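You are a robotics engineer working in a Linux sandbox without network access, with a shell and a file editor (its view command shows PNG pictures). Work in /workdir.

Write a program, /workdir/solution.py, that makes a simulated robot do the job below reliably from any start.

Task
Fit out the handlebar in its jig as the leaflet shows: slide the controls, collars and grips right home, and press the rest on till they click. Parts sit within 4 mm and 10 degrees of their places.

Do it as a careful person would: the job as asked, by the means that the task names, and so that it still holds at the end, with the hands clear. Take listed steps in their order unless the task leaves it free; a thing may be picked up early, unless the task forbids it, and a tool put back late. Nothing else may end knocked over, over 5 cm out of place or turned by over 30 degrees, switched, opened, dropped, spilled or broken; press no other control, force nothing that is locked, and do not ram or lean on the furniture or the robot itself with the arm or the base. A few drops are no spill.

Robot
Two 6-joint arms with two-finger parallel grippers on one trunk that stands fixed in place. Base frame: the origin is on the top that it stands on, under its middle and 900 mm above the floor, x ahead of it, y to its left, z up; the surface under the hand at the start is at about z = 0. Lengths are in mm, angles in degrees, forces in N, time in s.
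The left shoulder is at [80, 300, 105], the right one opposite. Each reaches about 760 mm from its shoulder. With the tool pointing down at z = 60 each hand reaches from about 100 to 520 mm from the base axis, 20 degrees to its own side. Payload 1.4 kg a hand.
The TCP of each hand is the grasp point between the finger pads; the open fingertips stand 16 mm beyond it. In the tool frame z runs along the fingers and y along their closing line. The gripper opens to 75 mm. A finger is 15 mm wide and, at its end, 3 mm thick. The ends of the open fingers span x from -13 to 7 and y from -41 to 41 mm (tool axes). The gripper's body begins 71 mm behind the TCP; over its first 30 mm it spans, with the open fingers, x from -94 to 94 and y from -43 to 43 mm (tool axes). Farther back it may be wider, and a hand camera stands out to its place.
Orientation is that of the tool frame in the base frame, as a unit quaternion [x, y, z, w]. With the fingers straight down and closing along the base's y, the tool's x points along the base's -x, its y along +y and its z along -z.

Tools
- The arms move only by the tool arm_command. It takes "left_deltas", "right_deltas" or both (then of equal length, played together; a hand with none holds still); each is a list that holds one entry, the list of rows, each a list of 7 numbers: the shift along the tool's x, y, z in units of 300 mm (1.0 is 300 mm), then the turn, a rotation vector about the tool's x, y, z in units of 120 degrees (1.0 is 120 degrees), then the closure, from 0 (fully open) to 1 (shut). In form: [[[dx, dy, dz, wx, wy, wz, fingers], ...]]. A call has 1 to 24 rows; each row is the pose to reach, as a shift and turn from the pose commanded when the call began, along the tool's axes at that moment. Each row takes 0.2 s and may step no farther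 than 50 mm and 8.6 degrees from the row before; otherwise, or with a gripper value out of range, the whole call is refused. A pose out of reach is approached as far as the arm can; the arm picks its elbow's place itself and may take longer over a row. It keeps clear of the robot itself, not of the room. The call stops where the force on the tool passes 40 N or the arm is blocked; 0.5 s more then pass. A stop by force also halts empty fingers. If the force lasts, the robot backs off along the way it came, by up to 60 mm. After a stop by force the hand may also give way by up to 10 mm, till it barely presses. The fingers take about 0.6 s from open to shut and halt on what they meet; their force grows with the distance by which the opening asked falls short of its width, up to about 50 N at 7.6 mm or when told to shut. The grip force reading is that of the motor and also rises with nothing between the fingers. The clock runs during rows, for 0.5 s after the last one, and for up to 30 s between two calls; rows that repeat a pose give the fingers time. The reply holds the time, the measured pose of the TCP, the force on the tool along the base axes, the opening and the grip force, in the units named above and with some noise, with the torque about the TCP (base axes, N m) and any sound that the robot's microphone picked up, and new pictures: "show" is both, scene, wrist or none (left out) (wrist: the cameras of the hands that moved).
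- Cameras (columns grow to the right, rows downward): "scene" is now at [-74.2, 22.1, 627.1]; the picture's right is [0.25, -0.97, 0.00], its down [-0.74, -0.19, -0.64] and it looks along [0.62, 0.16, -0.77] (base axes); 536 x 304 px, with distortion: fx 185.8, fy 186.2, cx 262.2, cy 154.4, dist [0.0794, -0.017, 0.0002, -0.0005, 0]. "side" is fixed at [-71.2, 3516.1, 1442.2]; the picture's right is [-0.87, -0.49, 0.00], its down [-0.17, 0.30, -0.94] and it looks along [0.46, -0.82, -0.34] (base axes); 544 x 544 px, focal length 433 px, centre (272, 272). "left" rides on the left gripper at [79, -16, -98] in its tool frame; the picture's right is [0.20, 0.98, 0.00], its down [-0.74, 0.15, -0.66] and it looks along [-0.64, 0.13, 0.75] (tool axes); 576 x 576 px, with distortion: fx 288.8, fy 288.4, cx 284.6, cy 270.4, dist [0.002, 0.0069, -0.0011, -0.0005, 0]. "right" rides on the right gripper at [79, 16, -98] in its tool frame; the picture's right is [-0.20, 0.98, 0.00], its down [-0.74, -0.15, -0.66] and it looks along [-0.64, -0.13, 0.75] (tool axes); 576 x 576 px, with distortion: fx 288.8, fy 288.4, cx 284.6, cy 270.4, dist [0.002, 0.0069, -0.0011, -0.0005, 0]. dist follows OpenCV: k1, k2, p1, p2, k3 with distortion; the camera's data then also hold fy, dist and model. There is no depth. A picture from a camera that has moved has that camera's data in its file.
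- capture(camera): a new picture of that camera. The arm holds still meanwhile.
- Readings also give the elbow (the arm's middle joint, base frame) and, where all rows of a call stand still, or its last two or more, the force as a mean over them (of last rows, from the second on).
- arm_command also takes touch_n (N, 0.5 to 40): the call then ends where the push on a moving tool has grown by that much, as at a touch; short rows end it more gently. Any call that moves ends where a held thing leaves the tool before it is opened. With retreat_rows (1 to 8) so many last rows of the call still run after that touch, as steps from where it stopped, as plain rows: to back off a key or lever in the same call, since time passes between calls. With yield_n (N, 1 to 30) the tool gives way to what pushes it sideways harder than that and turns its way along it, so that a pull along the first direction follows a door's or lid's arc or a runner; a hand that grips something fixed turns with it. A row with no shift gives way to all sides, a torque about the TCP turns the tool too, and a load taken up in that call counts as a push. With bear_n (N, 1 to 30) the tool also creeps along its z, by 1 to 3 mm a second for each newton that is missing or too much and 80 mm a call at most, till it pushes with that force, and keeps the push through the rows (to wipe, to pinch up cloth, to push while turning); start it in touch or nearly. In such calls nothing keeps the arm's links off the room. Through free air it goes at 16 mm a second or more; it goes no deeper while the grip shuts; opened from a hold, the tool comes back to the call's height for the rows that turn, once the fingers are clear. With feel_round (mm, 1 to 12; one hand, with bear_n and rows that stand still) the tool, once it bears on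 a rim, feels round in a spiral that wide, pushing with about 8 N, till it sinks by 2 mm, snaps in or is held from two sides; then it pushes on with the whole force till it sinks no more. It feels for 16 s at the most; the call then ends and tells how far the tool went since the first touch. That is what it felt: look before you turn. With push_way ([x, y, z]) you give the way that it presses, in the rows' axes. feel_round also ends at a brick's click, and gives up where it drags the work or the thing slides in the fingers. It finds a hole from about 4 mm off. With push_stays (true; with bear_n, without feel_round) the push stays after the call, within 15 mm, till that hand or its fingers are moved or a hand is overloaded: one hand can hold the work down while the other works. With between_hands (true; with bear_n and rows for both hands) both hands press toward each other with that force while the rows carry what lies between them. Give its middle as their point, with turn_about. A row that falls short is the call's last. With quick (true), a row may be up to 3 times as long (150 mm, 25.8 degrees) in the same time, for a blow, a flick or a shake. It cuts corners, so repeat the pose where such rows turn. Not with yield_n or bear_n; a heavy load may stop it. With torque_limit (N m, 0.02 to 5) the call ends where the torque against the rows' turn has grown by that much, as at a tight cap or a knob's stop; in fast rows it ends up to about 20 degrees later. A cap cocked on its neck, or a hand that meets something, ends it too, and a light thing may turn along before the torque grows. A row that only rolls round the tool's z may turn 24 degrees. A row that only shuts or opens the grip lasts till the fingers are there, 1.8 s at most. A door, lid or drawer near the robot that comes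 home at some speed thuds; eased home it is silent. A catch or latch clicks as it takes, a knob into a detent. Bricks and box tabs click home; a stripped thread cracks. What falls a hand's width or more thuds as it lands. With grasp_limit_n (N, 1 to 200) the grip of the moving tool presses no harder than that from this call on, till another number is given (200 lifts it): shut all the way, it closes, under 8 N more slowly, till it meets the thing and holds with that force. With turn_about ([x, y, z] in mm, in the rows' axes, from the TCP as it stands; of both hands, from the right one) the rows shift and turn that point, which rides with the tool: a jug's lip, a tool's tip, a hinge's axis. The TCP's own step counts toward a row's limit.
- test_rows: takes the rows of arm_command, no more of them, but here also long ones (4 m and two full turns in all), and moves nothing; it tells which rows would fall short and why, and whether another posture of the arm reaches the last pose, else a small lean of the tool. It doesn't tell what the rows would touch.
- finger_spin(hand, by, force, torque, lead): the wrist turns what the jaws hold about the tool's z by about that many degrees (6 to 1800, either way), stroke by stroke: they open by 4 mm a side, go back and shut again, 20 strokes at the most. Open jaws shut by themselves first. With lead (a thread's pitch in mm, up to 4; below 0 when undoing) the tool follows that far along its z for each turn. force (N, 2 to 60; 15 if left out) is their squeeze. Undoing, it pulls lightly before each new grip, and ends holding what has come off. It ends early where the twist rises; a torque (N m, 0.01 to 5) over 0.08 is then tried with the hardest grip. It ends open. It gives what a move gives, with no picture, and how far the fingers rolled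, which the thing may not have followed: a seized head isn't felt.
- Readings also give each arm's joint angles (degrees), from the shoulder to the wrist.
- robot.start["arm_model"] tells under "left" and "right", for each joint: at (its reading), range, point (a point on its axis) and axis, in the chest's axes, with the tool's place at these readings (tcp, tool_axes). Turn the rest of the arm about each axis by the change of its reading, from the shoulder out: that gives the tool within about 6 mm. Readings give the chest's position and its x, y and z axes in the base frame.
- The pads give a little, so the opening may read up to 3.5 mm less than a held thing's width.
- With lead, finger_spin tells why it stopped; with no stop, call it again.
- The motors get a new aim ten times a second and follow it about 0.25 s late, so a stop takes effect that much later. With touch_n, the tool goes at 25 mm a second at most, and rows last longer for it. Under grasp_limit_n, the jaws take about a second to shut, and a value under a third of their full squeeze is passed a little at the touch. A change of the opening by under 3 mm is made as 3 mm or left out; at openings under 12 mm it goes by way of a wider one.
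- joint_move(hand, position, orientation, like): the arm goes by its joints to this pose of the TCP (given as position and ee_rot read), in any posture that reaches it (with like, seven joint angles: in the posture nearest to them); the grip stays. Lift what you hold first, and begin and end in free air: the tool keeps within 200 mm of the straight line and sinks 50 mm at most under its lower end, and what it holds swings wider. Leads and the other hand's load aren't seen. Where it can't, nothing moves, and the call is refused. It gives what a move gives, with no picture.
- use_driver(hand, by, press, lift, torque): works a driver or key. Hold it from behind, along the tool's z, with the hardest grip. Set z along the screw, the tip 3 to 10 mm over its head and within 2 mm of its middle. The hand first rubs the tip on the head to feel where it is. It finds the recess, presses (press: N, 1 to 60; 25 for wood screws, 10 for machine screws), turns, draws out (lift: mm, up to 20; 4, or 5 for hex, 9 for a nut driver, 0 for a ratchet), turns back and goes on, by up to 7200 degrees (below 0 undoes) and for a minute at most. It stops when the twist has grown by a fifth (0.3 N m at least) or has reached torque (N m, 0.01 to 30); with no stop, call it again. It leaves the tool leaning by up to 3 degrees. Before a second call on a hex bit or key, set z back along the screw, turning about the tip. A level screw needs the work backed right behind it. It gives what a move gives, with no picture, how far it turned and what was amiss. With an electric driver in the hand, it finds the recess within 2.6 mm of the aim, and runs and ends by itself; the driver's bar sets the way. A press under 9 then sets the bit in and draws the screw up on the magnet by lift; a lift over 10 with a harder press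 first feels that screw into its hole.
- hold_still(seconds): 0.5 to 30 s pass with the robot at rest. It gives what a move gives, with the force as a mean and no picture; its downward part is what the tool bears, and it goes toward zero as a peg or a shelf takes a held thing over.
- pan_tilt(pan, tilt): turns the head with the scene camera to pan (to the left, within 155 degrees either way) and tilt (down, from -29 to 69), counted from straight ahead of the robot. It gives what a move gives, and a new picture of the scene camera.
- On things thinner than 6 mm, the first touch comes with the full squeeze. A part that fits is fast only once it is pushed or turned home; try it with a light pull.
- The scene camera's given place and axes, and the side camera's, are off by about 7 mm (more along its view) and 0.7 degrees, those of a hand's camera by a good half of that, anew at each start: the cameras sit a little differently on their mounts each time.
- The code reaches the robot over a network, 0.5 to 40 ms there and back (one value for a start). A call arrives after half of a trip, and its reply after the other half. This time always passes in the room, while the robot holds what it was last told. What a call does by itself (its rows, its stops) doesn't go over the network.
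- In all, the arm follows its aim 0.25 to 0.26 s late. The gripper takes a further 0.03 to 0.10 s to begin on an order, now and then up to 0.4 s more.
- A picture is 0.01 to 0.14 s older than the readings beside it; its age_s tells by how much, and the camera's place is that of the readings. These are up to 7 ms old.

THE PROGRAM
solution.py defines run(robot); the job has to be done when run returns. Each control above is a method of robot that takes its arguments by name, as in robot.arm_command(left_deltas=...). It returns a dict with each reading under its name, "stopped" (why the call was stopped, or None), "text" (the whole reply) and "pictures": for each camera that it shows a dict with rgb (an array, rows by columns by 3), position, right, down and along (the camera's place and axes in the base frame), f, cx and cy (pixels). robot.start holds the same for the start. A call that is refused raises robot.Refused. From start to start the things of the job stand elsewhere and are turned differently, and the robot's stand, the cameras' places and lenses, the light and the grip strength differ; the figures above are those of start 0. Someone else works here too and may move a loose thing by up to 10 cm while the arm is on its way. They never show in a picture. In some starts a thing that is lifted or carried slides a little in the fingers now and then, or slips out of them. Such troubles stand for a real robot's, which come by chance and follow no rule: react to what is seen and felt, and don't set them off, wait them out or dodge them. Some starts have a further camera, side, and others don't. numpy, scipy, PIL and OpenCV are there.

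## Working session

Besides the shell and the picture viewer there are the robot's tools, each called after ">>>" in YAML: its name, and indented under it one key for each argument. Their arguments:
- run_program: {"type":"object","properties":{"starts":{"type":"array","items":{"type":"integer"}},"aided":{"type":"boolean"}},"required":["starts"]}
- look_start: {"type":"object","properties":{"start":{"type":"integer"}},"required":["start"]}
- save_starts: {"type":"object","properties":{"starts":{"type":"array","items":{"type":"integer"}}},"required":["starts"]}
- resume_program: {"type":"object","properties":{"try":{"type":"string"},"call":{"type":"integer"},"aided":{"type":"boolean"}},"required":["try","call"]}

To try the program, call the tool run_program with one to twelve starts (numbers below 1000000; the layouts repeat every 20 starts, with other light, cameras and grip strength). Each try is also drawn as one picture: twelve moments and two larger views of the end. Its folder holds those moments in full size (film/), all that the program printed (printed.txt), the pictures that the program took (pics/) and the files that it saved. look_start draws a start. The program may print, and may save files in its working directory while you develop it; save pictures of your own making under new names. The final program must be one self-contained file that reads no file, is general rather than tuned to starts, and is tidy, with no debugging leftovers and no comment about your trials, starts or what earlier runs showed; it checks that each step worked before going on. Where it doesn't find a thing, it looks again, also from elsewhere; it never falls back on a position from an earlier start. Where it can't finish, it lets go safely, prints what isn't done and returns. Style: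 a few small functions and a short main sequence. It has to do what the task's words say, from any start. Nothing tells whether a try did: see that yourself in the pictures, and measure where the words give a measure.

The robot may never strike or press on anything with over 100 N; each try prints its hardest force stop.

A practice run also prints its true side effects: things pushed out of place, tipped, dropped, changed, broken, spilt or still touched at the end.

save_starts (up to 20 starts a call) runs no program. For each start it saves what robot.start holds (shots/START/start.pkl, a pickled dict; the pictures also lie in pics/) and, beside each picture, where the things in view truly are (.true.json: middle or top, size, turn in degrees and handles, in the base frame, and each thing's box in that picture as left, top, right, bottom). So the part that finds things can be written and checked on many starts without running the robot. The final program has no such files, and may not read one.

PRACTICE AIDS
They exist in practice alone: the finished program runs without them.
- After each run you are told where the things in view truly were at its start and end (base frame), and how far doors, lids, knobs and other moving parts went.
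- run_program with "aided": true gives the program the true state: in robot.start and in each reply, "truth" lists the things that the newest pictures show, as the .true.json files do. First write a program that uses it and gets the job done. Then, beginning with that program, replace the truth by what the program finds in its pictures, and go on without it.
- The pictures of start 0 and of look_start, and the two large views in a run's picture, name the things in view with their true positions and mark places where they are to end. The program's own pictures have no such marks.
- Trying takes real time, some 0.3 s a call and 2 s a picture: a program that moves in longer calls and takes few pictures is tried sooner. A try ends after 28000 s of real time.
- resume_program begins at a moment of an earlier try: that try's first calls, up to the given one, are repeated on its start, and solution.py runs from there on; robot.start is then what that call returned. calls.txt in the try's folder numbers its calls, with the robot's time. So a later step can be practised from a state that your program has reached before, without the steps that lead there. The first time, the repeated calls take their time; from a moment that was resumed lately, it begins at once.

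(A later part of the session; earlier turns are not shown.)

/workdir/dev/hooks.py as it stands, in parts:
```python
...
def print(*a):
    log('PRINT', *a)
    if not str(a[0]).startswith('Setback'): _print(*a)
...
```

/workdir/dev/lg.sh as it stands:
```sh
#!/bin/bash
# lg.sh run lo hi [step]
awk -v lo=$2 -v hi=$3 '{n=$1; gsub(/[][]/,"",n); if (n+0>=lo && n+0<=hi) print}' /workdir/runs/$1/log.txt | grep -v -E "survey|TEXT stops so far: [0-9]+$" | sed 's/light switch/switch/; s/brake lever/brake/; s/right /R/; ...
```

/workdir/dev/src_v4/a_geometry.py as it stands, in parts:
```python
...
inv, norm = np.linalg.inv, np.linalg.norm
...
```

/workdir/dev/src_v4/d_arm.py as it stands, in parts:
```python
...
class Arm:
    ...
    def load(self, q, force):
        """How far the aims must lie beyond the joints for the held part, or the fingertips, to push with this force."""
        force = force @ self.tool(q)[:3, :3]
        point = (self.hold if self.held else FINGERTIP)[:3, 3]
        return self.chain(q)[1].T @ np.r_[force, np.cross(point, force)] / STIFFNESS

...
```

```bash
cd /workdir; cat runs/017_start46/printed.txt | tail -20; cat runs/017_start47/printed.txt | tail; head -5 runs/017_start47/calls.txt; cat dev/t39.py
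```

```text
Not fitted: display, cover, key, lamp, right signal, left signal
The brake lever is not to be found.
Not fitted: brake lever, right collar, left collar, right grip, left grip, right end cap, left end cap, display, cover, key, lamp, right signal, left signal
1 3.1 s arm_command
2 6.1 s arm_command
3 7.0 s arm_command
4 10.4 s arm_command
5 11.4 s arm_command
# moves of parts resting on the board (truth), to see when the board slid or a part was moved
import pickle,glob,sys,numpy as np
for d in sorted(glob.glob(f'/workdir/runs/{sys.argv[1]}*/rec.pkl')):
    rec=pickle.load(open(d,'rb'))['rec']; last={}; out=[]
    for i,(n,k,r) in enumerate(rec):
        ch=[]
        for t in r.get('truth') or []:
            key=t.get('body') or t.get('id') or t['name']; c=np.array(t['centre'])
            if i==2 and len(sys.argv)>2: print(t)
            near=min((p for p in last.get(key,[])),key=lambda p:np.linalg.norm(p-c),default=None)
            last.setdefault(key,[]).append(c)
            if near is not None and np.linalg.norm(near-c)>2.2 and abs(near[2]-c[2])<1.5 and np.linalg.norm(near-c)<130 and c[2]<45: ch.append('%s%s'%(key.split()[-1][:4],(c-near)[:2].astype(int)))
        if ch: out.append(f'{i+1}:'+','.join(ch[:2])+('+%d'%(len(ch)-2) if len(ch)>2 else ''))
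    print(d.split('/')[3],' '.join(out)[:420])
```

```bash
cd /workdir; cat > dev/t49.py <<'E'
# jumps of resting parts between consecutive truths (someone moved them)
import pickle,glob,sys,numpy as np
S={'bell':[(374,212,42)],'brake':[(309,340,33)],'switch':[(381,102,35)],'throttle':[(310,-200,33)],'collar':[(240,308,28),(240,-204,28)],'grip':[(382,358,28),(382,-254,28)],'cap':[(240,356,28),(240,-252,28)],'display':[(378,158,19)],'cover':[(308,-276,21)],'key':[(360,-174,20)],'lamp':[(379,267,32)],'signal':[(336,-142,24),(388,-142,24)]}
for d in sorted(sum([glob.glob(f'/workdir/runs/{a}*/rec.pkl') for a in sys.argv[1:]],[])):
    rec=pickle.load(open(d,'rb'))['rec']; seen={}
    for i,(n,k,r) in enumerate(rec):
        for t in r.get('truth') or []:
            key=[s for s in S if s in t['name']]
            if not key: continue
            key=key[-1] if 'cover' not in t['name'] else 'cover'
            c=np.array(t['centre']); p=min(S[key],key=lambda p:np.linalg.norm(c-p)); 
            if abs(c[2]-p[2])<8 and np.linalg.norm(c-p)>12 and (key,p) not in seen: seen[key,p]=f'{i+1}:{key}{c.astype(int)} y{t["yaw"]:.0f} t{t["tilt"]}'
    print(d.split('/')[3],len(rec),' | '.join(list(seen.values())[:4]),len(seen))
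E
python dev/t49.py 010 012 014 017
```

```text
010_start0 32 1:grip[240 308  28] y162 t90 | 1:grip[ 240 -204   28] y-5 t90 2
010_start1 514 1:grip[240 308  28] y162 t90 | 1:grip[ 240 -204   28] y-5 t90 2
010_start2 575 1:grip[240 308  28] y162 t90 | 1:grip[ 240 -204   28] y-5 t90 | 352:lamp[350  81  29] y88 t90 3
010_start3 565 1:grip[240 308  28] y162 t90 | 6:grip[ 240 -204   28] y-5 t90 2
012_start20 266 1:grip[240 308  28] y162 t90 | 1:grip[ 240 -204   28] y-5 t90 | 263:signal[217 234  22] y85 t90 3
012_start21 165 1:grip[240 308  28] y162 t90 | 3:grip[ 240 -204   28] y-5 t90 | 33:cover[ 326 -251   21] y-89 t0 3
012_start22 175 1:grip[240 308  28] y162 t90 | 1:grip[ 240 -204   28] y-5 t90 2
012_start23 226 1:grip[240 308  28] y162 t90 | 1:grip[ 240 -204   28] y-5 t90 2
012_start24 164 1:grip[240 308  28] y162 t90 | 1:grip[ 240 -204   28] y-5 t90 2
012_start25 240 1:grip[240 308  28] y162 t90 | 1:grip[ 240 -204   28] y-5 t90 | 237:signal[410 167  22] y172 t90 3
012_start26 93 1:grip[240 308  28] y162 t90 | 1:grip[ 240 -204   28] y-5 t90 2
012_start27 172 1:grip[240 308  28] y162 t90 | 1:grip[ 240 -204   28] y-5 t90 2
012_start28 235 1:grip[240 308  28] y162 t90 | 1:grip[ 240 -204   28] y-5 t90 | 221:signal[295 -10  24] y56 t146 3
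012_start29 225 1:grip[240 308  28] y162 t90 | 1:grip[ 240 -204   28] y-5 t90 | 222:signal[338 152  24] y55 t180 3
012_start30 187 1:grip[240 308  28] y162 t90 | 3:grip[ 240 -204   28] y-5 t90 | 126:lamp[391 265  32] y-90 t45 | 184:signal[370 292  22] y74 t90 4
012_start31 85 1:grip[240 308  28] y162 t90 | 1:grip[ 240 -204   28] y-5 t90 2
014_start32 428 1:grip[240 308  28] y162 t90 | 1:grip[ 240 -204   28] y-5 t90 2
014_start33 468 1:grip[240 308  28] y162 t90 | 1:grip[ 240 -204   28] y-5 t90 2
014_start34 840 1:grip[240 308  28] y162 t90 | 1:grip[ 240 -204   28] y-5 t90 2
014_start35 841 1:grip[240 308  28] y162 t90 | 1:grip[ 240 -204   28] y-5 t90 2
014_start36 110 1:grip[240 308  28] y162 t90 | 1:grip[ 240 -204   28] y-5 t90 2
014_start37 479 1:grip[240 308  28] y162 t90 | 1:grip[ 240 -204   28] y-5 t90 2
014_start38 325 1:grip[240 308  28] y162 t90 | 1:grip[ 240 -204   28] y-5 t90 2
014_start39 588 1:grip[240 308  28] y162 t90 | 1:grip[ 240 -204   28] y-5 t90 2
014_start40 1053 1:grip[240 308  28] y162 t90 | 1:grip[ 240 -204   28] y-5 t90 2
014_start41 281 1:grip[240 308  28] y162 t90 | 1:grip[ 240 -204   28] y-5 t90 2
014_start42 514 1:grip[240 308  28] y162 t90 | 1:grip[ 240 -204   28] y-5 t90 2
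014_start43 283 1:grip[240 308  28] y162 t90 | 1:grip[ 240 -204   28] y-5 t90 2
017_start32 1021 1:grip[240 308  28] y162 t90 | 1:grip[ 240 -204   28] y-5 t90 | 1020:signal[ 358 -153   24] y-84 t1 3
017_start34 646 1:grip[240 308  28] y162 t90 | 1:grip[ 240 -204   28] y-5 t90 2
017_start39 819 1:grip[240 308  28] y162 t90 | 1:grip[ 240 -204   28] y-5 t90 | 453:cover[ 307 -246   21] y-91 t0 | 715:cap[252 333  23] y98 t163 4
017_start40 606 1:grip[240 308  28] y162 t90 | 1:grip[ 240 -204   28] y-5 t90 2
017_start44 707 1:grip[240 308  28] y162 t90 | 3:grip[ 240 -204   28] y-5 t90 | 683:signal[355 129  23] y-26 t49 3
017_start45 877 1:grip[240 308  28] y162 t90 | 1:grip[ 240 -204   28] y-5 t90 2
017_start46 404 1:grip[240 308  28] y162 t90 | 1:grip[ 240 -204   28] y-5 t90 | 313:display[321 178  19] y-89 t0 3
017_start47 177 1:grip[240 308  28] y162 t90 | 3:grip[ 240 -204   28] y-5 t90 2
017_start48 669 1:grip[240 308  28] y162 t90 | 1:grip[ 240 -204   28] y-5 t90 2
017_start49 661 1:grip[240 308  28] y162 t90 | 3:grip[ 240 -204   28] y-5 t90 2
017_start50 745 1:grip[240 308  28] y162 t90 | 1:grip[ 240 -204   28] y-5 t90 | 450:cap[234 343  28] y4 t90 | 450:display[369 144  20] y-91 t0 10
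017_start51 678 1:grip[240 308  28] y162 t90 | 1:grip[ 240 -204   28] y-5 t90 2
```

```bash
cd /workdir; grep -n "PLAN" runs/017_start50/log.txt | cut -c1-90 | sed -n 9,22p; W=170 dev/lg.sh 017_start50 345 470 | grep -v "TEXT joint F" | head -90
```

```text
147:[228] PLAN right grip right t 476.7 lean 20 yaw [90, 90] 32.6
157:[238] PLAN right grip right t 490.6 lean 20 yaw [90, 90] 32.6
178:[272] PLAN left grip left t 555.6 lean 20 yaw [-89, -90] 32.6
231:[366] PLAN left grip left t 759.8 lean 20 yaw [-90, -90] 32.6
243:[382] PLAN right end cap right t 784.3 lean 30 yaw [92, 90] 31.4
[345] held Lgrip q 81 84 rel [-0.5 123.8 0.7 -0.2 0.2 1.4] tcp [-0.7 -11. 9.3] f [0.9 -0.2 1.5] op 30.5 d [-4.5 -2.8 2.3] -135 t 88
[345] >> thread
[347] held Lgrip q 83 82 rel [-0.7 114.1 2.9 -0.1 0.6 1.3] tcp [-0.7 -10.9 9.2] f [-1.3 1. -1.5] op 30.5 d [-3.3 -2.1 2.1] -131 t 87
[352] held Lgrip q 78 80 rel [2.8 97.6 -2.7 -1.3 0. 0.5] tcp [-0.7 -11.1 9.1] f [0.8 0.3 0.6] op 32.2 d [-3.8 -2.6 2.7] -147 t 88
[352] >> slide
[354] held Lgrip q 76 77 rel [-0.2 81. -1. -0.2 -0.1 0.3] tcp [-0.6 -11. 9.1] f [-1.9 4.2 -0.8] op 32.2 d [-3.8 -2. 3. ] -134 t 87
[356] held Lgrip q 74 77 rel [-0.9 42.9 1.2 0.5 1.1 0.2] tcp [-0.6 -12. 8.8] f [-1. 5.1 -4.2] op 32.2 d [-2.1 -0.9 0.8] 166 t 90
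[358] held Lgrip q 79 83 rel [-0.1 -5. -0.8 -1. 0.6 -0.1] tcp [-0.5 -11.8 8.6] f [0.1 2.9 0. ] op 32.2 d [-1.9 -0. 0.8] 170 t 90
[358] >> let_go
[363] seen Lgrip q 88 rel [-1.8 -3. -2.4 -0.8 0.6 -0.7] tcp [0.4 -16. 50.9] f [-1.7 2.4 -2.4] op 42.3 d [-0.2 -2. 1.4] 177 t 90
[363] PRINT Setback: the Lgrip is not home.
[363] >> recover
[366] >> pick
[366] PLAN Lgrip left t 759.8 lean 20 [-90, -90] 32.6
[368] seen Lgrip q j69 94 rel [-0.2 -0.1 -0.4 0.2 -0. -0.2] tcp [1.1 7.8 41.6] f [1. -1. 1.6] op 48.2 d [-1.8 -4.9 -0.6] 177 t 90
[371] seen Lgrip q j61 92 rel [-0.2 -0.2 -1. 0.4 0.2 -0.3] tcp [-0.3 6.5 9.6] f [2.2 0.2 1.1] op 48.2 d [-1.8 -4.8 0. ] 177 t 90
[373] seen Lgrip q j64 92 rel [-0.1 -0.1 -0.9 0.4 -0. -0.2] tcp [0.9 6. 9.5] f [1.8 0.7 0.5] op 48.2 d [-1.9 -4.9 -0.1] 177 t 90
[375] held Lgrip q j72 85 89 rel [-0.2 -0.1 -0.6 0.4 0.1 -0.1] tcp [0.1 6. 9.2] f [0.3 0.5 1.1] op 32.2 d [-1.8 -4.9 -0.4] 179 t 90
[375] >> slide
[377] held Lgrip q j67 88 91 rel [-0.1 -0.1 -0.8 0.4 0.3 -0.2] tcp [0.1 5.9 9.2] f [0.5 3.5 0.6] op 32.2 d [-1.9 -4.9 -0.2] 176 t 90
[377] >> let_go
[382] seen Lgrip q j72 95 rel [-0.1 -0.2 -0.4 0.2 0.2 -0.1] tcp [-1.1 11.2 47.2] f [-1.8 0. -1.5] op 42.3 d [-1.9 -4.8 -0.6] 16 t 90
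[382] >> pick
[382] PLAN Rend cap right t 784.3 lean 30 [92, 90] 31.4
[384] seen Rend cap q j42 j48 70 rel [-11. -117.1 -65.8 -0.3 -0. 0.3] tcp [-3.1 8. 42.9] f [0.2 -1.4 0.9] op 47.3 d [1. 0.1 -0.2] 1 t 90
[387] seen Rend cap q 80 rel [-12.6 -117.6 -66. -0.2 0. 0.2] tcp [-3.1 9.4 10.4] f [0. -0.2 2.3] op 47.3 d [2.6 0.6 -0. ] 1 t 90
[389] seen Rend cap q 80 rel [-12.8 -117.7 -65.4 -0.1 -0. 0. ] tcp [-0.5 10.1 9.7] f [2.6 -0.4 1.1] op 47.3 d [2.8 0.7 -0.6] 1 t 90
[392] held Rend cap q j60 85 86 rel [-12.7 -117.6 -33.5 -0.6 0. 0. ] tcp [0.1 9.9 10.1] f [-0.4 0.3 -2.5] op 30.8 d [-0.3 0.6 -0.5] 131 t 90
[394] held Rend cap q j50 77 73 rel [0.5 -25.3 -3. -0.5 0.3 0.1] tcp [0. 9.9 10.1] f [-1.2 -1. -1.5] op 30.8 d [0.5 0.2 1. ] 99 t 90
[394] >> thread
[396] held Rend cap q 80 64 rel [-0.4 -12.1 -3.3 -0.1 0.3 0.2] tcp [0. 9.9 10. ] f [-1.7 -1.2 -0.8] op 30.8 d [0.4 0.1 0.3] 93 t 91
[398] held Rend cap q 80 79 rel [0.7 -12.4 -0.4 -0.1 0.1 -0.3] tcp [-0. 9.8 10. ] f [-0.2 0.2 -0.9] op 30.8 d [0.3 0.4 0.4] 78 t 91
[400] held Rend cap q 77 76 rel [-0.2 -4.6 -0.9 -0.9 -0.1 -0.3] tcp [-0.1 9.8 10. ] f [-0.7 -3.2 0.5] op 30.8 d [0.2 -1.4 0.9] -45 t 90
[400] >> thread
[402] held Rend cap q 82 79 rel [-1.7 -13.1 2.8 -0.2 0.4 -0.3] tcp [0. 9.7 10. ] f [-0.6 1. -2.3] op 30.8 d [-0.3 0.1 0.2] 109 t 91
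[404] held Rend cap q 80 78 rel [-1. -12.3 2.6 -0. 0.2 -0.4] tcp [-0.1 9.7 10. ] f [0.6 0.6 0.6] op 30.8 d [-0. 0.2 0.4] 78 t 91
[406] held Rend cap q 73 62 rel [-0.7 -12.8 3.6 -0.1 0.2 -0. ] tcp [-0.1 9.7 10. ] f [0.8 0.1 0.1] op 30.8 d [-0.3 0.8 0.4] 86 t 91
[411] held Rend cap q 75 76 rel [0. -4.9 -0.8 -0.9 -0.1 -0.3] tcp [-0.1 9.6 10. ] f [1.4 -4. 0.7] op 30.8 d [-0. -0.1 0.8] -49 t 90
[411] >> thread
[413] held Rend cap q 76 75 rel [-0.4 -12.1 2.9 -0.2 -0.1 -0.2] tcp [-0.1 9.6 10. ] f [-0.7 0.9 -2. ] op 30.8 d [-0.6 1.1 0.1] 61 t 91
[415] held Rend cap q 81 76 rel [2.2 -12.7 4.5 0. -0.4 -0.1] tcp [-0.1 9.6 9.9] f [-0.4 -0.6 0.5] op 30.8 d [-0.2 0.7 0.5] 50 t 91
[417] held Rend cap q 76 76 rel [2. -12. 2.7 -0.2 -0. 0.1] tcp [-0.1 9.5 9.9] f [1. 0.1 0.6] op 30.8 d [0. -0. 0.3] 62 t 91
[422] held Rend cap q 79 81 rel [-0.3 -5.3 -1.6 -0.6 0.2 -0.1] tcp [-0.1 9.5 9.9] f [-1.4 -4.1 0.4] op 30.8 d [0.3 0.3 1.6] 86 t 90
[422] >> thread
[424] held Rend cap q 81 82 rel [-1.1 -12.4 2.8 -0.2 -0.1 -0. ] tcp [-0.1 9.5 9.9] f [-1. 1.4 -2.5] op 30.8 d [0.1 1.4 0.2] 67 t 90
[429] held Rend cap q 71 78 rel [-0.7 -4.9 -0.9 -0.7 -0.2 -0.1] tcp [-0.1 9.5 9.9] f [-0.7 -4.2 -0.2] op 30.8 d [-0.3 -0.1 0.9] -16 t 90
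[429] >> thread
[431] held Rend cap q 78 78 rel [3.1 -13.1 2.6 -0.3 -0.3 -0.3] tcp [-0.1 9.5 9.9] f [-2.2 0.6 -2.5] op 30.8 d [-0.1 1.1 0.4] 55 t 90
[436] held Rend cap q 71 75 rel [1.8 -5. -0.9 -0.9 0.2 0.1] tcp [-0.1 9.4 9.9] f [0. -2.8 0.1] op 30.8 d [0.2 0. 0.9] -148 t 90
[436] >> thread
[438] held Rend cap q 79 79 rel [-1.7 -12.7 5.6 0.3 -0.4 0.2] tcp [-0.1 9.4 9.9] f [0.7 1.4 0.8] op 30.8 d [-0.3 0.7 0.4] 62 t 91
[440] held Rend cap q 78 80 rel [-2.9 -12.7 4.2 0.1 0. -0.1] tcp [-0.1 9.3 9.9] f [0.6 -0.2 -0.2] op 30.8 d [0.9 0.6 0.8] 81 t 91
[442] held Rend cap q 80 78 rel [-2.5 -12.5 3. -0. 0. -0. ] tcp [-0. 9.3 9.9] f [0.5 -0.2 0.7] op 30.8 d [0.5 0.5 1. ] 82 t 91
[447] held Rend cap q 74 79 rel [-1.5 -4.8 -1.2 -0.9 -0.3 -0.2] tcp [-0.1 9.3 9.9] f [1.3 -3.6 0.8] op 30.8 d [0.5 -0.2 1.2] -56 t 90
[447] PRINT Setback: the Rend cap does not go on.
[447] >> recover
[449] held Rend cap q 76 76 rel [-2.3 -5.8 -1.4 -1. -0.1 -0. ] tcp [-0.1 9.3 9.9] f [0.2 -0.5 0.4] op 30.8 d [1.3 0.8 1.4] -56 t 90
[451] SETBACK in recover the hand met something on its way
[451] PRINT Setback: the hand met something on its way.
[451] >> recover
[453] held Rend cap q 79 80 rel [-12.1 -16.6 4. -3.7 3.7 1.4] tcp [-0.1 9.3 9.9] f [1.1 0.9 -2.6] op 30.8 d [1.1 0.6 -0. ] -139 t 87
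[454] >> recover
[459] held Rend cap q 80 75 rel [-0.5 -25.9 0.3 0. -0.3 0.3] tcp [-0. 9.3 9.8] f [1. 1.2 1.6] op 30.8 d [0.5 0.9 0.7] 67 t 91
[459] >> thread
[461] held Rend cap q 79 82 rel [-1.5 -20.5 1.2 -1.9 -0.1 -0.3] tcp [-0.1 9.3 9.8] f [-1.5 -3.9 -1.2] op 30.8 d [-0.5 0.5 0.7] -86 t 89
[464] held Rend cap q 82 83 rel [-2.7 -20.9 0.8 -2.4 0.5 -0.4] tcp [-0. 9.3 9.8] f [1.2 -0.1 -0.7] op 30.8 d [0.7 0.9 0.1] -105 t 88
[467] held Rend cap q j64 82 82 rel [3.1 -21.3 1.6 -2.5 -0.8 -0.5] tcp [-0. 9.3 9.7] f [-0.2 -1.3 -0.3] op 30.8 d [-5.1 1.2 -0.6] -105 t 88
[470] held Rend cap q j57 82 80 rel [1. -21.5 0. -2.6 -0.3 -0.7] tcp [-0. 9.2 9.7] f [0.3 0.2 -0.8] op 30.8 d [-5. 1.5 -0.1] -123 t 88
```

```bash
cd /workdir; python dev/t31.py 017 | cut -c1-200; cat dev/t45.py | head -30
```

```text
light switch  tries 1 1 1 1 1 1 1 1 1 1 1 1    d -0.5  1.1 -0.5 sd  0.4  1.1  0.6 | pick -0.2  1.8  0.5 sd  1.3  1.7  0.7 
bell          tries 1 1 1 1 1 1 1 1 1 1 1 1    d -0.5 -0.3 -0.7 sd  0.4  0.5  0.6 | pick -0.1 -1.1  0.0 sd  0.7  1.0  0.4 
throttle      tries 1 1 1 1 1 1 1 1 1 1 1 1    d -0.8  0.1  0.2 sd  0.5  0.8  0.5 | pick  1.8 -0.3  0.4 sd  1.2  1.9  0.6 
brake lever   tries 1 1 1 1 1 1 1 1 1 1 1      d -0.3  0.6  1.2 sd  1.0  0.6  0.5 | pick  0.8  0.6 -0.4 sd  0.7  0.9  0.4 
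right collar  tries 1 1 1 1 1 1 1 1 1 1 1      d -0.1  0.0  0.3 sd  0.9  0.5  0.5 | pick  0.1  1.8  0.4 sd  1.1  0.7  0.7 
left collar   tries 1 1 1 1 1 1 1 1 1 1 1      d -1.2  0.3  0.3 sd  1.2  0.9  0.5 | pick -0.5 -0.8 -0.1 sd  0.5  0.7  0.4 
right grip    tries 1 1 1 1 1 1 1 1 1 1 1      d -0.2 -0.4  1.3 sd  0.7  0.9  0.6 | pick  0.5  0.5 -0.8 sd  1.2  1.8  0.8 30.4 30.4 30.4 30.7 30.4 30.5 30.4 30.7 30.5 30.2 30.7
left grip     tries 1 1 1 1 1 1 1 1 1 7 1      d -1.4  0.1  0.6 sd  0.8  0.5  0.8 | pick -1.3  0.0 -0.4 sd  1.0  1.0  0.5 30.2 30.6 30.4 30.7 30.6 30.5 30.4 30.7 30.2 30.5 30.4
right end cap tries 1 3 1 1 1 1 1 2 1 24 1     d  0.3 -1.1  0.3 sd  0.8  2.0  0.7 | pick -0.6  0.2 -0.6 sd  1.3  3.0  0.5 
left end cap  tries 1 1 1 1 1 1 1 1 1 1        d -1.4  0.9  0.6 sd  0.2  0.7  0.4 | pick -1.1 -0.1  0.3 sd  0.4  0.7  0.4 
display       tries 1 1 1 1 1 1 1 1 1          d  0.3  0.2 -0.6 sd  1.3  1.0  0.5 | pick  0.5  1.5  0.6 sd  0.6  0.4  0.5 
cover         tries 1 1 1 1 1 1 1 2 1          d -0.3  0.1  0.6 sd  1.2  0.5  0.8 | pick -2.5  1.8  0.2 sd  0.8  0.9  0.8 
key           tries 1 1 2 5 1 2 1 1 9          d -2.7  0.6  1.6 sd  1.2  0.6  0.7 | pick -1.4  0.8  0.7 sd  1.1  1.2  0.3 
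lamp          tries 1 6 1 1 1 1 1 3            d  0.6  1.1 -0.1 sd  1.0  0.9  0.8 | pick -0.4  0.6  0.3 sd  0.9  0.8  0.3 
right signal  tries 1 1 2 1 1 1 1 1            d -0.3 -0.2  0.4 sd  0.9  0.5  0.5 | pick  0.3  1.3  0.8 sd  0.9  1.5  0.4 
left signal   tries 34 3 7 2 17 36 11 6        d -0.6 -1.1  0.9 sd  1.2  1.4  0.8 | pick -1.2  0.2  1.4 sd  1.0  1.4  0.1 
# t45.py run part starts... : true rel position (board shift removed via cover/display truth ignored) before and after each insert
import re,sys,numpy as np
for s in sys.argv[3:]:
    L=open(f'/workdir/runs/{sys.argv[1]}_start{s}/log.txt').read().split('\n'); rows=[]; 
    for l in L:
        m=re.match(r'\[(\d+)\] held (.*) q (.*) rel \[(.*?)\] .* true-est \[(.*)\]',l)
        if m and sys.argv[2] in m[2]:
            rel=np.array(m[4].split(),float); d=np.array(m[5].split(),float); rows.append((m[1],m[3],rel,d))
        elif rows and ('>> insert' in l or '>> press' in l or 'PLAN' in l): rows.append(l.split()[-1] if '>>' in l else 'end')
        if rows and rows[-1]=='end': break
    f=lambda v:','.join('%.1f'%x for x in v)
    for i,r in enumerate(rows):
        if isinstance(r,str) and r!='end' and i>2 and not isinstance(rows[i-2],str):
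            a,b=rows[i-2],rows[i-1]
            print(s,a[0],f'q {a[1]:14s} before true',f(a[2][:3]+a[3]),'tilt',f(a[2][3:5]),'d',f(a[3]),'-> after true',f(b[2][:3]+b[3]),'est',f(b[2][:3]),r)
```

```bash
cd /workdir; W=150 dev/lg.sh 017_start50 272 345 | grep -v "TEXT joint F" | head -50
```

```text
[272] >> pick
[272] PLAN Lgrip left t 555.6 lean 20 [-89, -90] 32.6
[274] seen Lgrip q 89 rel [135.5 132.3 -64.7 0.1 -0. -0.9] tcp [-2. 3.9 38.3] f [-4.2 -0.7 -0.1] op 48.7 d [-3.5 3.7 -0.3] 180 t 90
[277] seen Lgrip q 78 rel [136.4 134.5 -64.4 0. -0. -0.6] tcp [1.2 0.6 7.9] f [0.4 0.2 1. ] op 48.7 d [-4.4 1.5 -0.6] 180 t 90
[279] seen Lgrip q 79 rel [134.9 134.7 -64.8 -0.1 -0. -0.5] tcp [3.2 1.1 8.4] f [-4.2 -2. -1. ] op 48.7 d [-2.9 1.3 -0.2] 180 t 90
[281] seen Lgrip q 75 rel [135.8 134.6 -64.1 -0.1 -0. -0.6] tcp [-0.3 2.4 6.2] f [0.6 -0.1 -0.3] op 48.7 d [-3.8 1.4 -0.9] 180 t 90
[284] held Lgrip q 74 80 rel [134.7 134. -33.2 0.2 0.4 -0.9] tcp [0. 2.4 6.7] f [-0.3 -0.6 -3.2] op 30.5 d [-3.7 2. -2.8] 17 t 90
[286] held Lgrip q 77 78 rel [0.2 126.4 -1.5 -0.3 -0.1 -0.4] tcp [-0. 2.6 6.8] f [2. 0.2 2.3] op 30.5 d [-2.2 -0.4 0.5] 141 t 91
[286] >> thread
[288] held Lgrip q 76 79 rel [-0.4 114.3 -1.7 -0.3 0.1 0.1] tcp [-0.1 2.7 6.9] f [1.5 0.7 1.1] op 30.5 d [-3.6 0.7 0.7] 137 t 90
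[290] held Lgrip q 83 81 rel [-0.5 105.4 -0.9 -0.2 -0.1 0.3] tcp [-0.2 2.4 7.3] f [1.3 3.9 0.6] op 30.5 d [-2.5 1.6 0.9] 177 t 90
[290] >> thread
[292] held Lgrip q 82 82 rel [-2.5 111.9 2.7 -0.2 0. -0.4] tcp [-0.2 2.5 7.3] f [-1.6 -0.6 -1.9] op 30.5 d [-3.5 0.1 1.3] 159 t 90
[294] held Lgrip q 80 80 rel [-1.6 112.2 2.1 -0.1 0.2 0. ] tcp [-0.2 2.5 7.4] f [-1. -1.1 0.3] op 30.5 d [-3.4 0.8 0.9] 164 t 90
[296] held Lgrip q 82 83 rel [-0.2 113.5 2.6 -0.2 0.1 -0. ] tcp [-0.2 2.5 7.4] f [0.3 -0.9 -1.4] op 30.5 d [-3.8 0.5 0.4] 164 t 90
[300] held Lgrip q 64 78 rel [0.8 105.4 -3.1 -4.4 0.5 -0.3] tcp [-0.8 -0.2 9.9] f [0.5 3.5 0.2] op 30.5 d [-3.8 3.6 3.1] 101 t 95
[300] >> thread
[302] held Lgrip q 72 82 rel [2.3 111. 3.3 -0.4 -0. 0.3] tcp [-0.7 -0.3 9.6] f [-0.1 1.2 -2.2] op 30.5 d [-4.3 1. 2.7] 135 t 91
[304] held Lgrip q 68 78 rel [1.6 111.9 2.4 -0.4 0. -0. ] tcp [-0.7 -0.4 9.2] f [-0.8 0. -1.5] op 30.5 d [-4.6 1.1 2.6] 146 t 91
[309] held Lgrip q 70 84 rel [0.2 105.9 -1.7 -3.6 0.4 -0.4] tcp [-0.8 -2.8 10.6] f [0.7 3.4 0.2] op 30.5 d [-4.2 2.1 3.7] 107 t 95
[309] >> thread
[311] held Lgrip q 74 84 rel [-3.4 112.1 2.9 -0.3 0.6 0.2] tcp [-0.9 -2.9 10.4] f [-0.2 1.5 -2.8] op 30.5 d [-4.6 0.9 3.1] 137 t 92
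[313] held Lgrip q 73 84 rel [-3. 112.5 4.1 -0.4 0.3 0.3] tcp [-0.9 -3. 10.1] f [0.2 -0.2 -0.4] op 30.5 d [-4. 0.5 2.9] 149 t 91
[315] held Lgrip q 75 85 rel [-0.7 113.4 3.7 0. 0. -0.4] tcp [-0.9 -3.1 9.9] f [0.7 0.9 0. ] op 30.5 d [-4.3 0.6 3.3] 161 t 91
[320] held Lgrip q 72 86 rel [-1.8 107.4 -0.3 -3.8 0.3 0.2] tcp [-1. -5. 10.4] f [-0.5 1.3 -0.7] op 30.5 d [-4.2 0.6 3.3] 118 t 95
[320] >> thread
[322] held Lgrip q 73 81 rel [1.6 111.3 3.1 -0.9 0.3 0.4] tcp [-1. -5. 10.] f [-2.3 1.3 -2.2] op 30.5 d [-5.6 -0.3 2.9] 149 t 92
[324] held Lgrip q 71 83 rel [2.8 112.5 4.4 -0.3 0.1 0.3] tcp [-0.9 -5.1 9.7] f [0.3 -0.5 -0.4] op 30.5 d [-4.8 -0.5 2.6] 168 t 91
[326] held Lgrip q 76 83 rel [2.5 113.2 3.1 0.1 0.3 0.1] tcp [-0.9 -5.2 9.5] f [-0.8 0.3 -0.5] op 30.5 d [-4.5 -1.2 2.9] 175 t 90
[331] held Lgrip q 67 78 rel [2.5 107.1 -2. -6.7 0.2 -0.3] tcp [-1.1 -8.9 10.5] f [0.3 2.2 -0.1] op 30.5 d [-4.5 0.9 3. ] 113 t 97
[331] >> thread
[333] held Lgrip q 69 78 rel [-3.7 112. 3.2 -1.7 -0. -0.1] tcp [-0.9 -9.2 10. ] f [2.6 0.7 1.1] op 30.5 d [-4.3 -1. 2.8] 162 t 91
[335] held Lgrip q 70 77 rel [-2.8 111.8 4. -0.1 -0.2 -0.2] tcp [-0.9 -9.2 9.8] f [0.3 0.2 0. ] op 30.5 d [-4.2 -1.8 3. ] -170 t 89
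[340] held Lgrip q 82 83 rel [-2.3 107.6 2.3 -2.8 -0.5 -0.7] tcp [-0.7 -10.9 9.4] f [0.8 3.5 -0.8] op 30.5 d [-3.7 -0.6 3.7] -176 t 90
[340] PRINT Setback: the Lgrip does not go on.
[340] >> recover
[342] held Lgrip q 83 82 rel [-2.1 109. 2.9 -2.6 -0.7 -0.6] tcp [-0.7 -10.9 9.3] f [0.2 -0.3 0.5] op 30.5 d [-3.9 -2. 3.1] -176 t 90
[345] held Lgrip q 81 84 rel [-0.5 123.8 0.7 -0.2 0.2 1.4] tcp [-0.7 -11. 9.3] f [0.9 -0.2 1.5] op 30.5 d [-4.5 -2.8 2.3] -135 t 88
[345] >> thread
```

```bash
cd /workdir; cat > dev/t50.py <<'E'
# board shift history from the truths of parts still lying at their places
import pickle,glob,sys,numpy as np
S={'display':(378,158,19),'cover':(308,-276,21),'key':(360,-174,20),'lamp':(379,267,32),'signal':(388,-142,24),'bell':(374,212,42),'grip':(382,358,28)}
E={'switch':(245,5,0),}
for d in sorted(sum([glob.glob(f'/workdir/runs/{a}*/rec.pkl') for a in sys.argv[1:]],[])):
    rec=pickle.load(open(d,'rb'))['rec']; last={}; out=[]
    for i,(n,k,r) in enumerate(rec):
        ch=[]
        for t in r.get('truth') or []:
            for key,p in S.items():
                if key in t['name'] and not (key=='display' and 'cover' in t['name']):
                    e=np.array(t['centre'])-p
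                    if abs(e[2])<0.6 and np.linalg.norm(e)<22:
                        if np.abs(e-last.get(key,0)).max()>=1.5: ch.append(f'{key[:3]}{e[:2].astype(int)}'.replace(' ',',').replace(',,',',')); last[key]=e
        if ch: out.append(f'{i+1}:'+''.join(ch))
    print(d.split('/')[3][-2:],' '.join(out)[:260])
E
python dev/t50.py 017
```

```text
32 
34 297:dis[-2,-1]cov[-4,0]key[-4,0]lam[-2,-1]sig[-5,-1]
39 368:cov[2,0] 425:dis[,2,-1] 497:key[,2,-1]
40 
44 
45 348:dis[3,0]
46 
47 
48 
49 
50 355:dis[-2,-4]cov[,0,-4]key[-1,-4]lam[-4,-4]sig[-1,-4] 450:lam[,-8,-14] 451:dis[,-9,-14]cov[-13,-14]key[-12,-14]sig[-12,-14] 528:cov[-13,-12] 564:key[-12,-12] 578:dis[,-9,-12] 579:lam[,-8,-12]sig[-12,-12] 640:cov[-11,-11]key[-10,-11] 660:dis[,-7,-11]
51 288:cov[-2,0]key[-2,0]sig[-3,0]
```

```bash
cd /workdir; cat > dev/t51.py <<'E'
# calls with big horizontal force readings before the caps
import pickle,glob,sys,numpy as np,re
for d in sorted(sum([glob.glob(f'/workdir/runs/{a}*/') for a in sys.argv[1:]],[])):
    rec=pickle.load(open(d+'rec.pkl','rb'))['rec']; out=[]
    L=[(int(m[1]),m[2]) for m in (re.match(r'\[(\d+)\] (?:>> |PLAN )(.{3,14})',l) for l in open(d+'log.txt')) if m]
    for i,(n,k,r) in enumerate(rec):
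        for s in('left','right'):
            F=np.array(r[s+'_force'])
            if np.hypot(*F[:2])>8.5 and s+'_deltas' in k:
                tag=[t for c,t in L if c<=i][-1]
                if tag!='press': out.append(f'{i+1}{s[0]}:{tag[:5]}{F.round().astype(int)}'.replace(' ',',').replace(',,',','))
    print(d.split('/')[3][-2:],' '.join(out)[:300])
E
python dev/t51.py 017; W=150 dev/lg.sh 017_start34 236 297 | grep -v "TEXT joint F" | cut -c1-150 | head -40
```

```text
32 65r:slide[,-1,-11,,1] 66r:slide[,-1,-11,,0] 584r:inser[6,9,2] 626r:inser[5,8,1] 731r:inser[-3,-8,15] 790r:inser[,-2,-10,12] 841r:inser[-3,-9,12] 913r:inser[-4,-8,11]
34 
39 
40 
44 
45 
46 360l:displ[,2,10,23] 369l:displ[,3,11,24]
47 
48 
49 
50 471r:threa[,0,-14,,2] 474r:threa[,1,-10,,5] 489r:threa[,-1,-12,,1] 492r:threa[,2,-9,4] 504r:threa[,-1,-12,,0] 507r:threa[,1,-9,6] 513r:threa[,0,-11,,0] 516r:threa[,2,-8,6] 528r:threa[,-1,-10,-1] 531r:threa[,0,-9,4] 542r:threa[,-1,-11,,2] 545r:threa[,2,-9,5] 564r:threa[,-1,-12,,1] 566r:threa[,2,-8,5]
51 
[236] held Rgrip q j78 75 79 rel [0.9 -96.5 0.1 1.5 -0.3 0.7] tcp [0.2 4.2 7.8] f [-0.1 0.5 -1.2] op 32.1 d [0.1 -0.5 1.9] 57 t 91
[236] >> slide
[238] held Rgrip q j78 84 82 rel [0.5 -76.8 0.3 1.6 0.3 0.5] tcp [0.1 4.1 7.7] f [-2.1 -1.6 -2.5] op 32.1 d [0.5 -1.2 1.7] 82 t 91
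[240] held Rgrip q j73 83 79 rel [-0.2 -27.8 0.4 0.7 0.1 0.4] tcp [0.1 4. 7.5] f [-2.7 -2.6 -1.9] op 32.1 d [1.2 0.8 1.6] 24 t 90
[242] held Rgrip q j77 87 89 rel [-0.3 0. 0.8 -0.3 0.2 0.1] tcp [0.1 3.8 7.5] f [0.7 -5.5 -0.3] op 32.1 d [0.3 1. 2.2] -47 t 89
[242] >> let_go
[247] seen Rgrip q j53 94 rel [-0.5 0. 0.9 0.8 0. 0.4] tcp [1. 7.2 50.3] f [-0.4 0. -3.4] op 42.2 d [0.5 -0. -1.9] 0 t 90
[248] >> pick
[248] PLAN Lgrip left t 507.8 lean 20 [-90, -90] 32.6
[250] seen Lgrip q 92 rel [131.8 136.5 -64. 0.1 -0. -0.1] tcp [1.7 5.1 33.6] f [-1.9 -1.7 -1.5] op 48.4 d [0.2 -0.5 -1. ] 180 t 90
[253] seen Lgrip q 90 rel [132.5 137.5 -64.5 0.1 -0. 0.1] tcp [-1.3 5.3 5.7] f [-0.4 -0.7 0.9] op 48.4 d [-0.5 -1.5 -0.5] 180 t 90
[255] seen Lgrip q 92 rel [132.1 137.2 -63.6 0.2 -0. 0.1] tcp [0.6 6.2 7.4] f [-0.3 -1.2 -1.6] op 48.4 d [-0.1 -1.2 -1.4] 180 t 90
[256] TEXT arm_c stopped in row 2 (Lhand): the held thing left the tool; the commanded pose is now the measured one F [-0.9, -0.7, -1.6] [-0.8, 0.9, -
[257] SETBACK in pick the hand was stopped
[257] PRINT Setback: the hand was stopped.
[257] >> recover
[260] >> pick
[260] PLAN Lgrip left t 527.5 lean 20 [-90, -90] 32.6
[262] seen Lgrip q 94 rel [133. 134.7 -64.6 0. -0. -0.2] tcp [-0.6 6.8 40.8] f [2.5 1.7 0.7] op 48.8 d [-1. 1.3 -1.4] 180 t 90
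[264] seen Lgrip q 91 rel [132.6 135.5 -64.9 0.2 -0. -0.2] tcp [-0.5 4. 9.3] f [0.2 0.9 1. ] op 48.8 d [-0.6 0.5 -1.1] 180 t 90
[267] held Lgrip q 81 85 rel [133.4 134.8 -33.2 0.2 -0.2 0.1] tcp [0.1 3.8 9.8] f [-0.5 1.1 -2.2] op 30.6 d [-0.4 1.2 -1.8] 158 t 90
[269] held Lgrip q 84 86 rel [-0.1 124.3 2.3 -0.2 -0.5 -0. ] tcp [0.1 4. 10. ] f [2.5 -0.3 0.7] op 30.6 d [1.1 -0.3 -0.3] 155 t 90
[269] >> thread
[271] held Lgrip q 87 88 rel [-0.9 111. 0.6 -0.3 -0.1 -0.2] tcp [0.1 4.1 10.1] f [1.7 -0.4 0.6] op 30.6 d [-1.1 0. -0.6] 94 t 91
[273] held Lgrip q 86 86 rel [0.2 111.6 0.5 -0.2 -0.4 -0.1] tcp [0.1 4.2 10.2] f [0.4 1.2 -0.2] op 30.6 d [-0.2 0.4 -0.5] 126 t 90
[275] held Lgrip q 84 87 rel [-0.2 112.2 -0.6 -0.1 -0.2 0.2] tcp [0.1 4.2 10.3] f [-0.2 -0.1 0.1] op 30.6 d [-0.8 -0.2 -0.4] 80 t 90
[277] held Lgrip q 83 82 rel [-1. 94.5 -1.5 -2.1 0.8 -0.2] tcp [0.1 4. 10.1] f [0.7 -0.8 -0.6] op 32.1 d [0. -0.5 -0.5] 72 t 92
[277] >> slide
[279] held Lgrip q 77 77 rel [-0.2 43.6 0.4 -1.2 0.4 -0.2] tcp [0. 3.8 10. ] f [0.6 0.7 -0.4] op 32.1 d [0.2 0.4 -0.4] 83 t 91
[281] held Lgrip q j78 88 88 rel [-0.2 -0.2 0.8 -0.1 0.3 0.1] tcp [0. 3.7 9.7] f [-0.5 4.3 -0.4] op 32.1 d [0.2 0.2 0.2] -175 t 90
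[281] >> let_go
[286] seen Lgrip q j77 97 rel [-0.1 0.7 -0.3 0.2 0. -0. ] tcp [0. 6.8 50.2] f [-2.4 -1.1 -1.5] op 42.2 d [0.1 -0.7 -0.7] 0 t 90
[286] >> pick
[286] PLAN Rend cap right t 577.5 lean 30 [90, 90] 31.4
[288] seen Rend cap q j71 80 rel [-9.5 -110.6 -65.9 -0.1 -0. -0.2] tcp [-1. 13.1 38.5] f [0.8 -0.4 1.4] op 47.3 d [-0.5 -1.4 -0.1] 1 t 90
[291] seen Rend cap q 83 rel [-9.9 -111.8 -65.7 -0.1 -0. 0. ] tcp [-0.3 10.6 6.8] f [0.3 -2. 2. ] op 47.3 d [-0.1 -0.2 -0.3] 1 t 90
[293] seen Rend cap q 81 rel [-10.6 -112.8 -65.9 -0.1 0. -0.4] tcp [-0.6 11.7 7.7] f [0.4 1.8 -1.2] op 47.3 d [0.6 0.8 -0.1] 1 t 90
[295] seen Rend cap q 80 rel [-9.8 -113.3 -65.7 -0.1 -0. -0.3] tcp [0.3 11.9 7. ] f [-0.6 0.4 0. ] op 47.3 d [-0.2 1.3 -0.3] 1 t 90
```

```bash
cd /workdir; cat dev/t47.py dev/t48.py; cat dev/scene.py; ls dev/var_* 2>/dev/null; cat dev/sim.py; cat dev/ed.py
```

```text
# replay of the arm filter with jig (+ fitted parts); saves per look: q, camera, measurement, truth.   t47.py tag mode runs...
exec(open('/workdir/dev/scene.py').read()); import time
tag,mode=sys.argv[1:3]
if os.path.exists(f'/workdir/dev/var_{tag}.py'): exec(open(f'/workdir/dev/var_{tag}.py').read())
_fit=Picture.fit; LASTFIT=[None]
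def fit_(s,*a): LASTFIT[0]=_fit(s,*a); return LASTFIT[0]
Picture.fit=fit_
for name in sys.argv[3:]:
    rob=start_of(name); arms={s:Arm(rob,s) for s in('right','left')}; out=[]; t0=time.time()
    for c,side,r,k,parts,e,shift,R in walk(name):
        for a in movers(arms,k): a.note(r)
        if not side or c>700: continue
        arm=arms[side]
        if not arm.located: seat(arm,R,c)
        if not arm.located: continue
        v=Replay(arm,R.shot(c)); before=v.camera
        fixed=[(JIG,np.eye(4))]+[(p.shape,p.pose) for p in parts if p.state=='fit' and mode=='all']
        others=[(p.shape,p.pose) for p in parts if p.state!='fit' or mode!='all']
        if e and e['tag']=='held':   # true place of the held part is only known to 1 mm: fine for occlusion
            pass
        n=len(v.visible(fixed,inv(v.camera),v.blockers(others))[0]); q=0; LASTFIT[0]=None
        if n>120:
            q=arm.learn(v,fixed,v.blockers(others),0)
            if q<0.5: q=arm.learn(v,fixed,v.blockers(others),1)
        out.append(dict(call=c,side=side,q=arm.q,before=before,camera=arm.tool()@arm.mount,tool=arm.tool(),n=n,quality=q,fit=LASTFIT[0],shift=shift,force=arm.force,opening=arm.opening,aim=r['aims'][side][0],
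                        e=e and dict({k:v for k,v in e.items() if k!='part'},true=e['part'].true.copy(),home=e['part'].home),base=arm.base,mount=arm.mount,time=r['time']))
    pickle.dump(out,open(f'/tmp/t47_{tag}_{name}.pkl','wb')); print(name,len(out),time.time()-t0)
# held-part errors near the fitting: old (log) vs replayed camera
exec(open('/workdir/dev/scene.py').read()); import collections
P={p.name:p for p in leaflet()}; T=collections.defaultdict(list)
for f in sorted(glob.glob(f'/tmp/t47_{sys.argv[1]}_*.pkl')):
    per=collections.defaultdict(list)
    for o in pickle.load(open(f,'rb')):
        e=o['e']
        if not e or e['tag']!='held' or o['opening']<5: continue
        p=P[e['name']]; along=-e['rel'][:3]@p.way
        if not (p.entry+2<along<p.entry+25 and norm(np.cross(e['rel'][:3],p.way))<10): continue
        Rp=twist(np.r_[0,0,0,np.radians(e['rel'][3:])])[:3,:3]@p.home[:3,:3]
        if p.round: 
            # home was spun: recover the spin from the tool's heading
            best=min(range(0,360,30),key=lambda s:norm((o['tool'][:3,3]-Rp@turn('z',s)[:3,:3]@e['tcp'])-(p.home[:3,3]+e['rel'][:3]))); Rp=Rp@turn('z',best)[:3,:3]
        est=pose(o['tool'][:3,3]-Rp@e['tcp'],Rp)
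        per[p.name].append(np.r_[e['d']-o['shift'],e['true']-o['shift']-mid(p,est),o['quality']*100,o['n']])
    for k,v in per.items(): T[k].append((np.mean(v[:4],0),np.std(v[:6],0)))
f=lambda a:'%4.1f %4.1f %4.1f'%tuple(a)
for k,v in T.items():
    M=np.array([x[0] for x in v]); S=np.array([x[1] for x in v])
    print('%-13s'%k,len(v),'old',f(M[:,:3].mean(0)),'sd',f(M[:,:3].std(0)),'in',f(S[:,:3].mean(0)),'| new',f(M[:,3:6].mean(0)),'sd',f(M[:,3:6].std(0)),'in',f(S[:,3:6].mean(0)),'q %d n %d'%tuple(M[:,6:].min(0)))
# reconstructs the scene of recorded runs from the truth: for each picture call, side, fitted parts, held part
exec(open('/workdir/dev/rp.py').read().split("if __name__")[0]); import re
exec('KNOWN'+open('/workdir/dev/hooks.py').read().split('\nKNOWN')[1].split('\nmain')[0])
O=np.array([250,70,94.])
def mid(p,T): sk=carry(T,p.shape.skin); return (sk.min(0)+sk.max(0))/2
def start_of(name):
    f=f'/workdir/shots/{int(name.split("start")[1])}/start.pkl'
    class R: start=pickle.load(open(f,'rb'))
    return R
def states(R):
    """yields call, side, reply, info(tag, part name, true centre), parts status dict name->'mat'|'fit'|'other'"""
    L={}
    for l in open(R.dir+'/log.txt'):
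        m=re.match(r'\[(\d+)\] (held|seen|UNSEEN) (.*) q (.*) rel \[(.*?)\] tcp \[(.*?)\].* true-est \[(.*)\] yaw (\S+) tilt (\S+)',l)
        if m: L[int(m[1])]=dict(tag=m[2],name=m[3],q=m[4],rel=np.array(m[5].split(),float),tcp=np.array(m[6].split(),float),d=np.array(m[7].split(),float),yaw=float(m[8]),tilt=float(m[9]))
    return L
END={'light switch':(-5,-65),'bell':(-4,65),'throttle':(-10,-83),'left collar':(0,97),'right collar':(0,-97),'left grip':(0,152),'right grip':(0,-152),'left end cap':(0,209.4),'right end cap':(0,-209.6),'display':(6,0),'cover':(6,0),'key':(-40,0),'lamp':(67,0)}
def key_of(p): return {'end cap':'cap','signal':'signal','lever':'brake'}.get(p.name.split(' ',1)[-1],p.name.split()[-1])
def truth_of(p,truth,near):
    k=key_of(p); c=[t for t in truth or [] if k in t['name'] and (k not in('grip','display') or t['name'].split()[-1]==k)]
    return min(c,key=lambda t:norm(t['centre']-O-near),default=None)
def rest(p):
    if p.shape is BRAKE: return p.home@turn('y',10)
    return shifted(p.home,-0.6*UP*(not p.clicks))
def walk(name):
    """yields (call, side, reply, kw, parts, work(log entry or None), shift) for every call; parts carry .state"""
    R=Run(name); L=states(R); parts=leaflet(); byname={p.name:p for p in parts}; order=[]
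    for l in open(R.dir+'/log.txt'):
        m=re.match(r'\[(\d+)\] PLAN (.*) (left|right) t',l)
        if m: order.append((int(m[1]),m[2]))
    for p in parts:
        p.start=pose(np.r_[np.subtract(KNOWN[p.name],(250,70)),0],p.home[:3,:3])@p.lying; p.pose=p.start; p.state='mat'; p.true=mid(p,p.start); p.begun=False
    shift=np.zeros(3)
    for i,(n,k,r) in enumerate(R.rec):
        c=i+1; work=[nm for cc,nm in order if cc<c][-1:] ; e=L.get(c)
        for nm in work: byname[nm].begun=True
        if k.get('show'):
            for p in parts:
                tr=r.get('truth') or []
                if p.shape is SIGNAL:
                    o=[x for x in parts if x.shape is SIGNAL and x is not p][0]
                    tr=[t for t in tr if norm(t['centre']-O-o.true)>3 or p.name not in work and norm(t['centre']-O-p.true)<norm(t['centre']-O-o.true)]
                    if p.name not in work: tr=[t for t in tr if norm(t['centre']-O-p.true)<8]
                t=truth_of(p,tr,p.true)
                if t is not None and (np.sign(t['centre'][1]-70)==np.sign(p.true[1]) or p.shape not in(COLLAR,GRIP,CAP)): p.true=t['centre']-O
            done=[p for p in parts if p.begun and p.name not in work and norm((p.true-mid(p,rest(p))-shift)[[0,2]])<8 and abs((p.true-mid(p,rest(p))-shift)[1])<12]
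            use=[p for p in done if p.shape not in (BRAKE,SIGNAL)]
            if len(use)>2:
                E=np.array([p.true[:2]-END[p.name] for p in use]); Y=np.array([END[p.name][1] for p in use])
                a,b=np.linalg.lstsq(np.c_[np.ones(len(Y)),Y],E[:,0],rcond=None)[0]; at=byname[work[0]].home[1,3] if work else 0
                shift=np.array([(a+b*at)*(abs(E[:,0]).max()>1),np.mean(E[:,1])*(abs(np.mean(E[:,1]))>0.6),0])
            for p in parts:
                if p in done: p.state,p.pose='fit',rest(p)
                elif norm(p.true-mid(p,p.start))<6: p.state,p.pose='mat',p.start
                else: p.state,p.pose='other',pose(p.true-mid(p,pose(R=p.home[:3,:3])),p.home[:3,:3])
            if e:
                p=byname[e['name']]; e['part']=p
                if p.state=='fit' and (e['tag']=='held'): p.state='other'
        yield c,R.side.get(c),r,k,parts,e,shift,R
class Replay(View):
    def __init__(s,arm,shot):
        Picture.__init__(s,shot); s.camera=arm.tool()@arm.mount; s.hand=[(shape,inv(arm.mount)@T) for shape,T in hand(arm.opening)]
def movers(arms,k):
    return [a for sd,a in arms.items() if sd+'_deltas' in k or k.get('hand')==sd]
def seat(arm,R,c):
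    f=[f for f in R.fits if f['call']==c and f['group'][0][0]=='JIG']
    if len(f)>=5 and f[4]['spread'][0,0]>150:
        T=inv(f[4]['guess'])@inv(arm.mount); arm.base=T@inv(arm.foot@arm.chain(arm.q)[0]); arm.located=True
# offline kinematic stand-in: perfect arm, no pictures; checks planning only.  usage: sim.py exp [start]
import pickle,time,sys,os
os.chdir('/tmp')
exec(open('/workdir/dev/core.py').read())
class R:
    start=pickle.load(open('/workdir/shots/%s/start.pkl'%(sys.argv[2] if len(sys.argv)>2 else 0),'rb')); Refused=Exception
_course=Arm.course; ROWS=[0]; N=[0]
def course(s,path,pace,force=np.zeros(3),shake=0):
    c=_course(s,path,pace,force,shake); s.next=np.array(path[-1]); P=[s.chain(a)[0] for a in [s.aim,*c]]; ROWS[0]+=len(c)+5; N[0]+=1+len(c)//22
    st=np.array([between(A,B) for A,B in zip(P,P[1:])]); assert norm(st[:,:3],axis=1).max()<50 and norm(st[:,3:],axis=1).max()<0.15,st
    m=np.degrees(np.minimum(c-s.limits[:,0],s.limits[:,1]-c).min(0))
    if m.min()<0.1: print('   AT LIMIT',m,force)
    if norm(force)==36 and VERB: print('   36N load deg',np.degrees(s.load(s.next,force)),'margin',m)
    if np.ndim(pace) and VERB: print('   travel',s.side,len(c),'rows top',max(s.tool(q)[2,3] for q in path).round(),'to',s.tool(s.next)[:3,3],round(s.leeway(s.tool(s.next))))
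    s.f=norm(force); return c
Arm.course=course; VERB='-v' in sys.argv
def play(courses,wait=0,**o):
    for a,c in courses.items():
        a.aim=c[-1]; a.q=getattr(a,'next',a.q); a.opening=a.asked or max(a.width-1.5,0)
        if a.held and getattr(a,'f',0)>=30 and ('-p' not in sys.argv or not a.width): a.held.heard=1
class View:
    def __init__(s,arm): ROWS[0]+=4; N[0]+=1; s.camera=arm.tool()@arm.mount
    def measure(s,shape,guess,*a): return guess,1
    def shown(s,*a): return 1
def stand(s): ROWS[0]+=4; N[0]+=1; s.aim=s.q
Arm.stand=stand
def see_jig(*a): pass
def find_jig(arm,view): arm.base=pose((-250,-70,TABLE)); arm.located=True
def find(p,*a): p.pose=pose(np.r_[np.subtract(KNOWN[p.name],(250,70)),0],p.home[:3,:3])@p.lying; return True
exec(open('/workdir/dev/hooks.py').read()); exec(open(f'/workdir/dev/{sys.argv[1]}.py').read())
def log(*a):
    if a[0] in('PLAN','SETBACK in'): _print('t%.0f n%d'%(ROWS[0]*0.2,N[0]),*a)
t0=time.time(); experiment(R); print('sim s',ROWS[0]*0.2,'calls',N[0],'cpu',time.time()-t0)
def edit(path, *pairs):
    s=open(path).read()
    for a,b in pairs:
        assert s.count(a)==1,(path,a,s.count(a))
        s=s.replace(a,b)
    open(path,'w').write(s)
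def swap(path, first, last, text):
    s=open(path).read(); a=s.index(first); b=s.index(last,a+1) if last else len(s)
    open(path,'w').write(s[:a]+text+s[b:])
```

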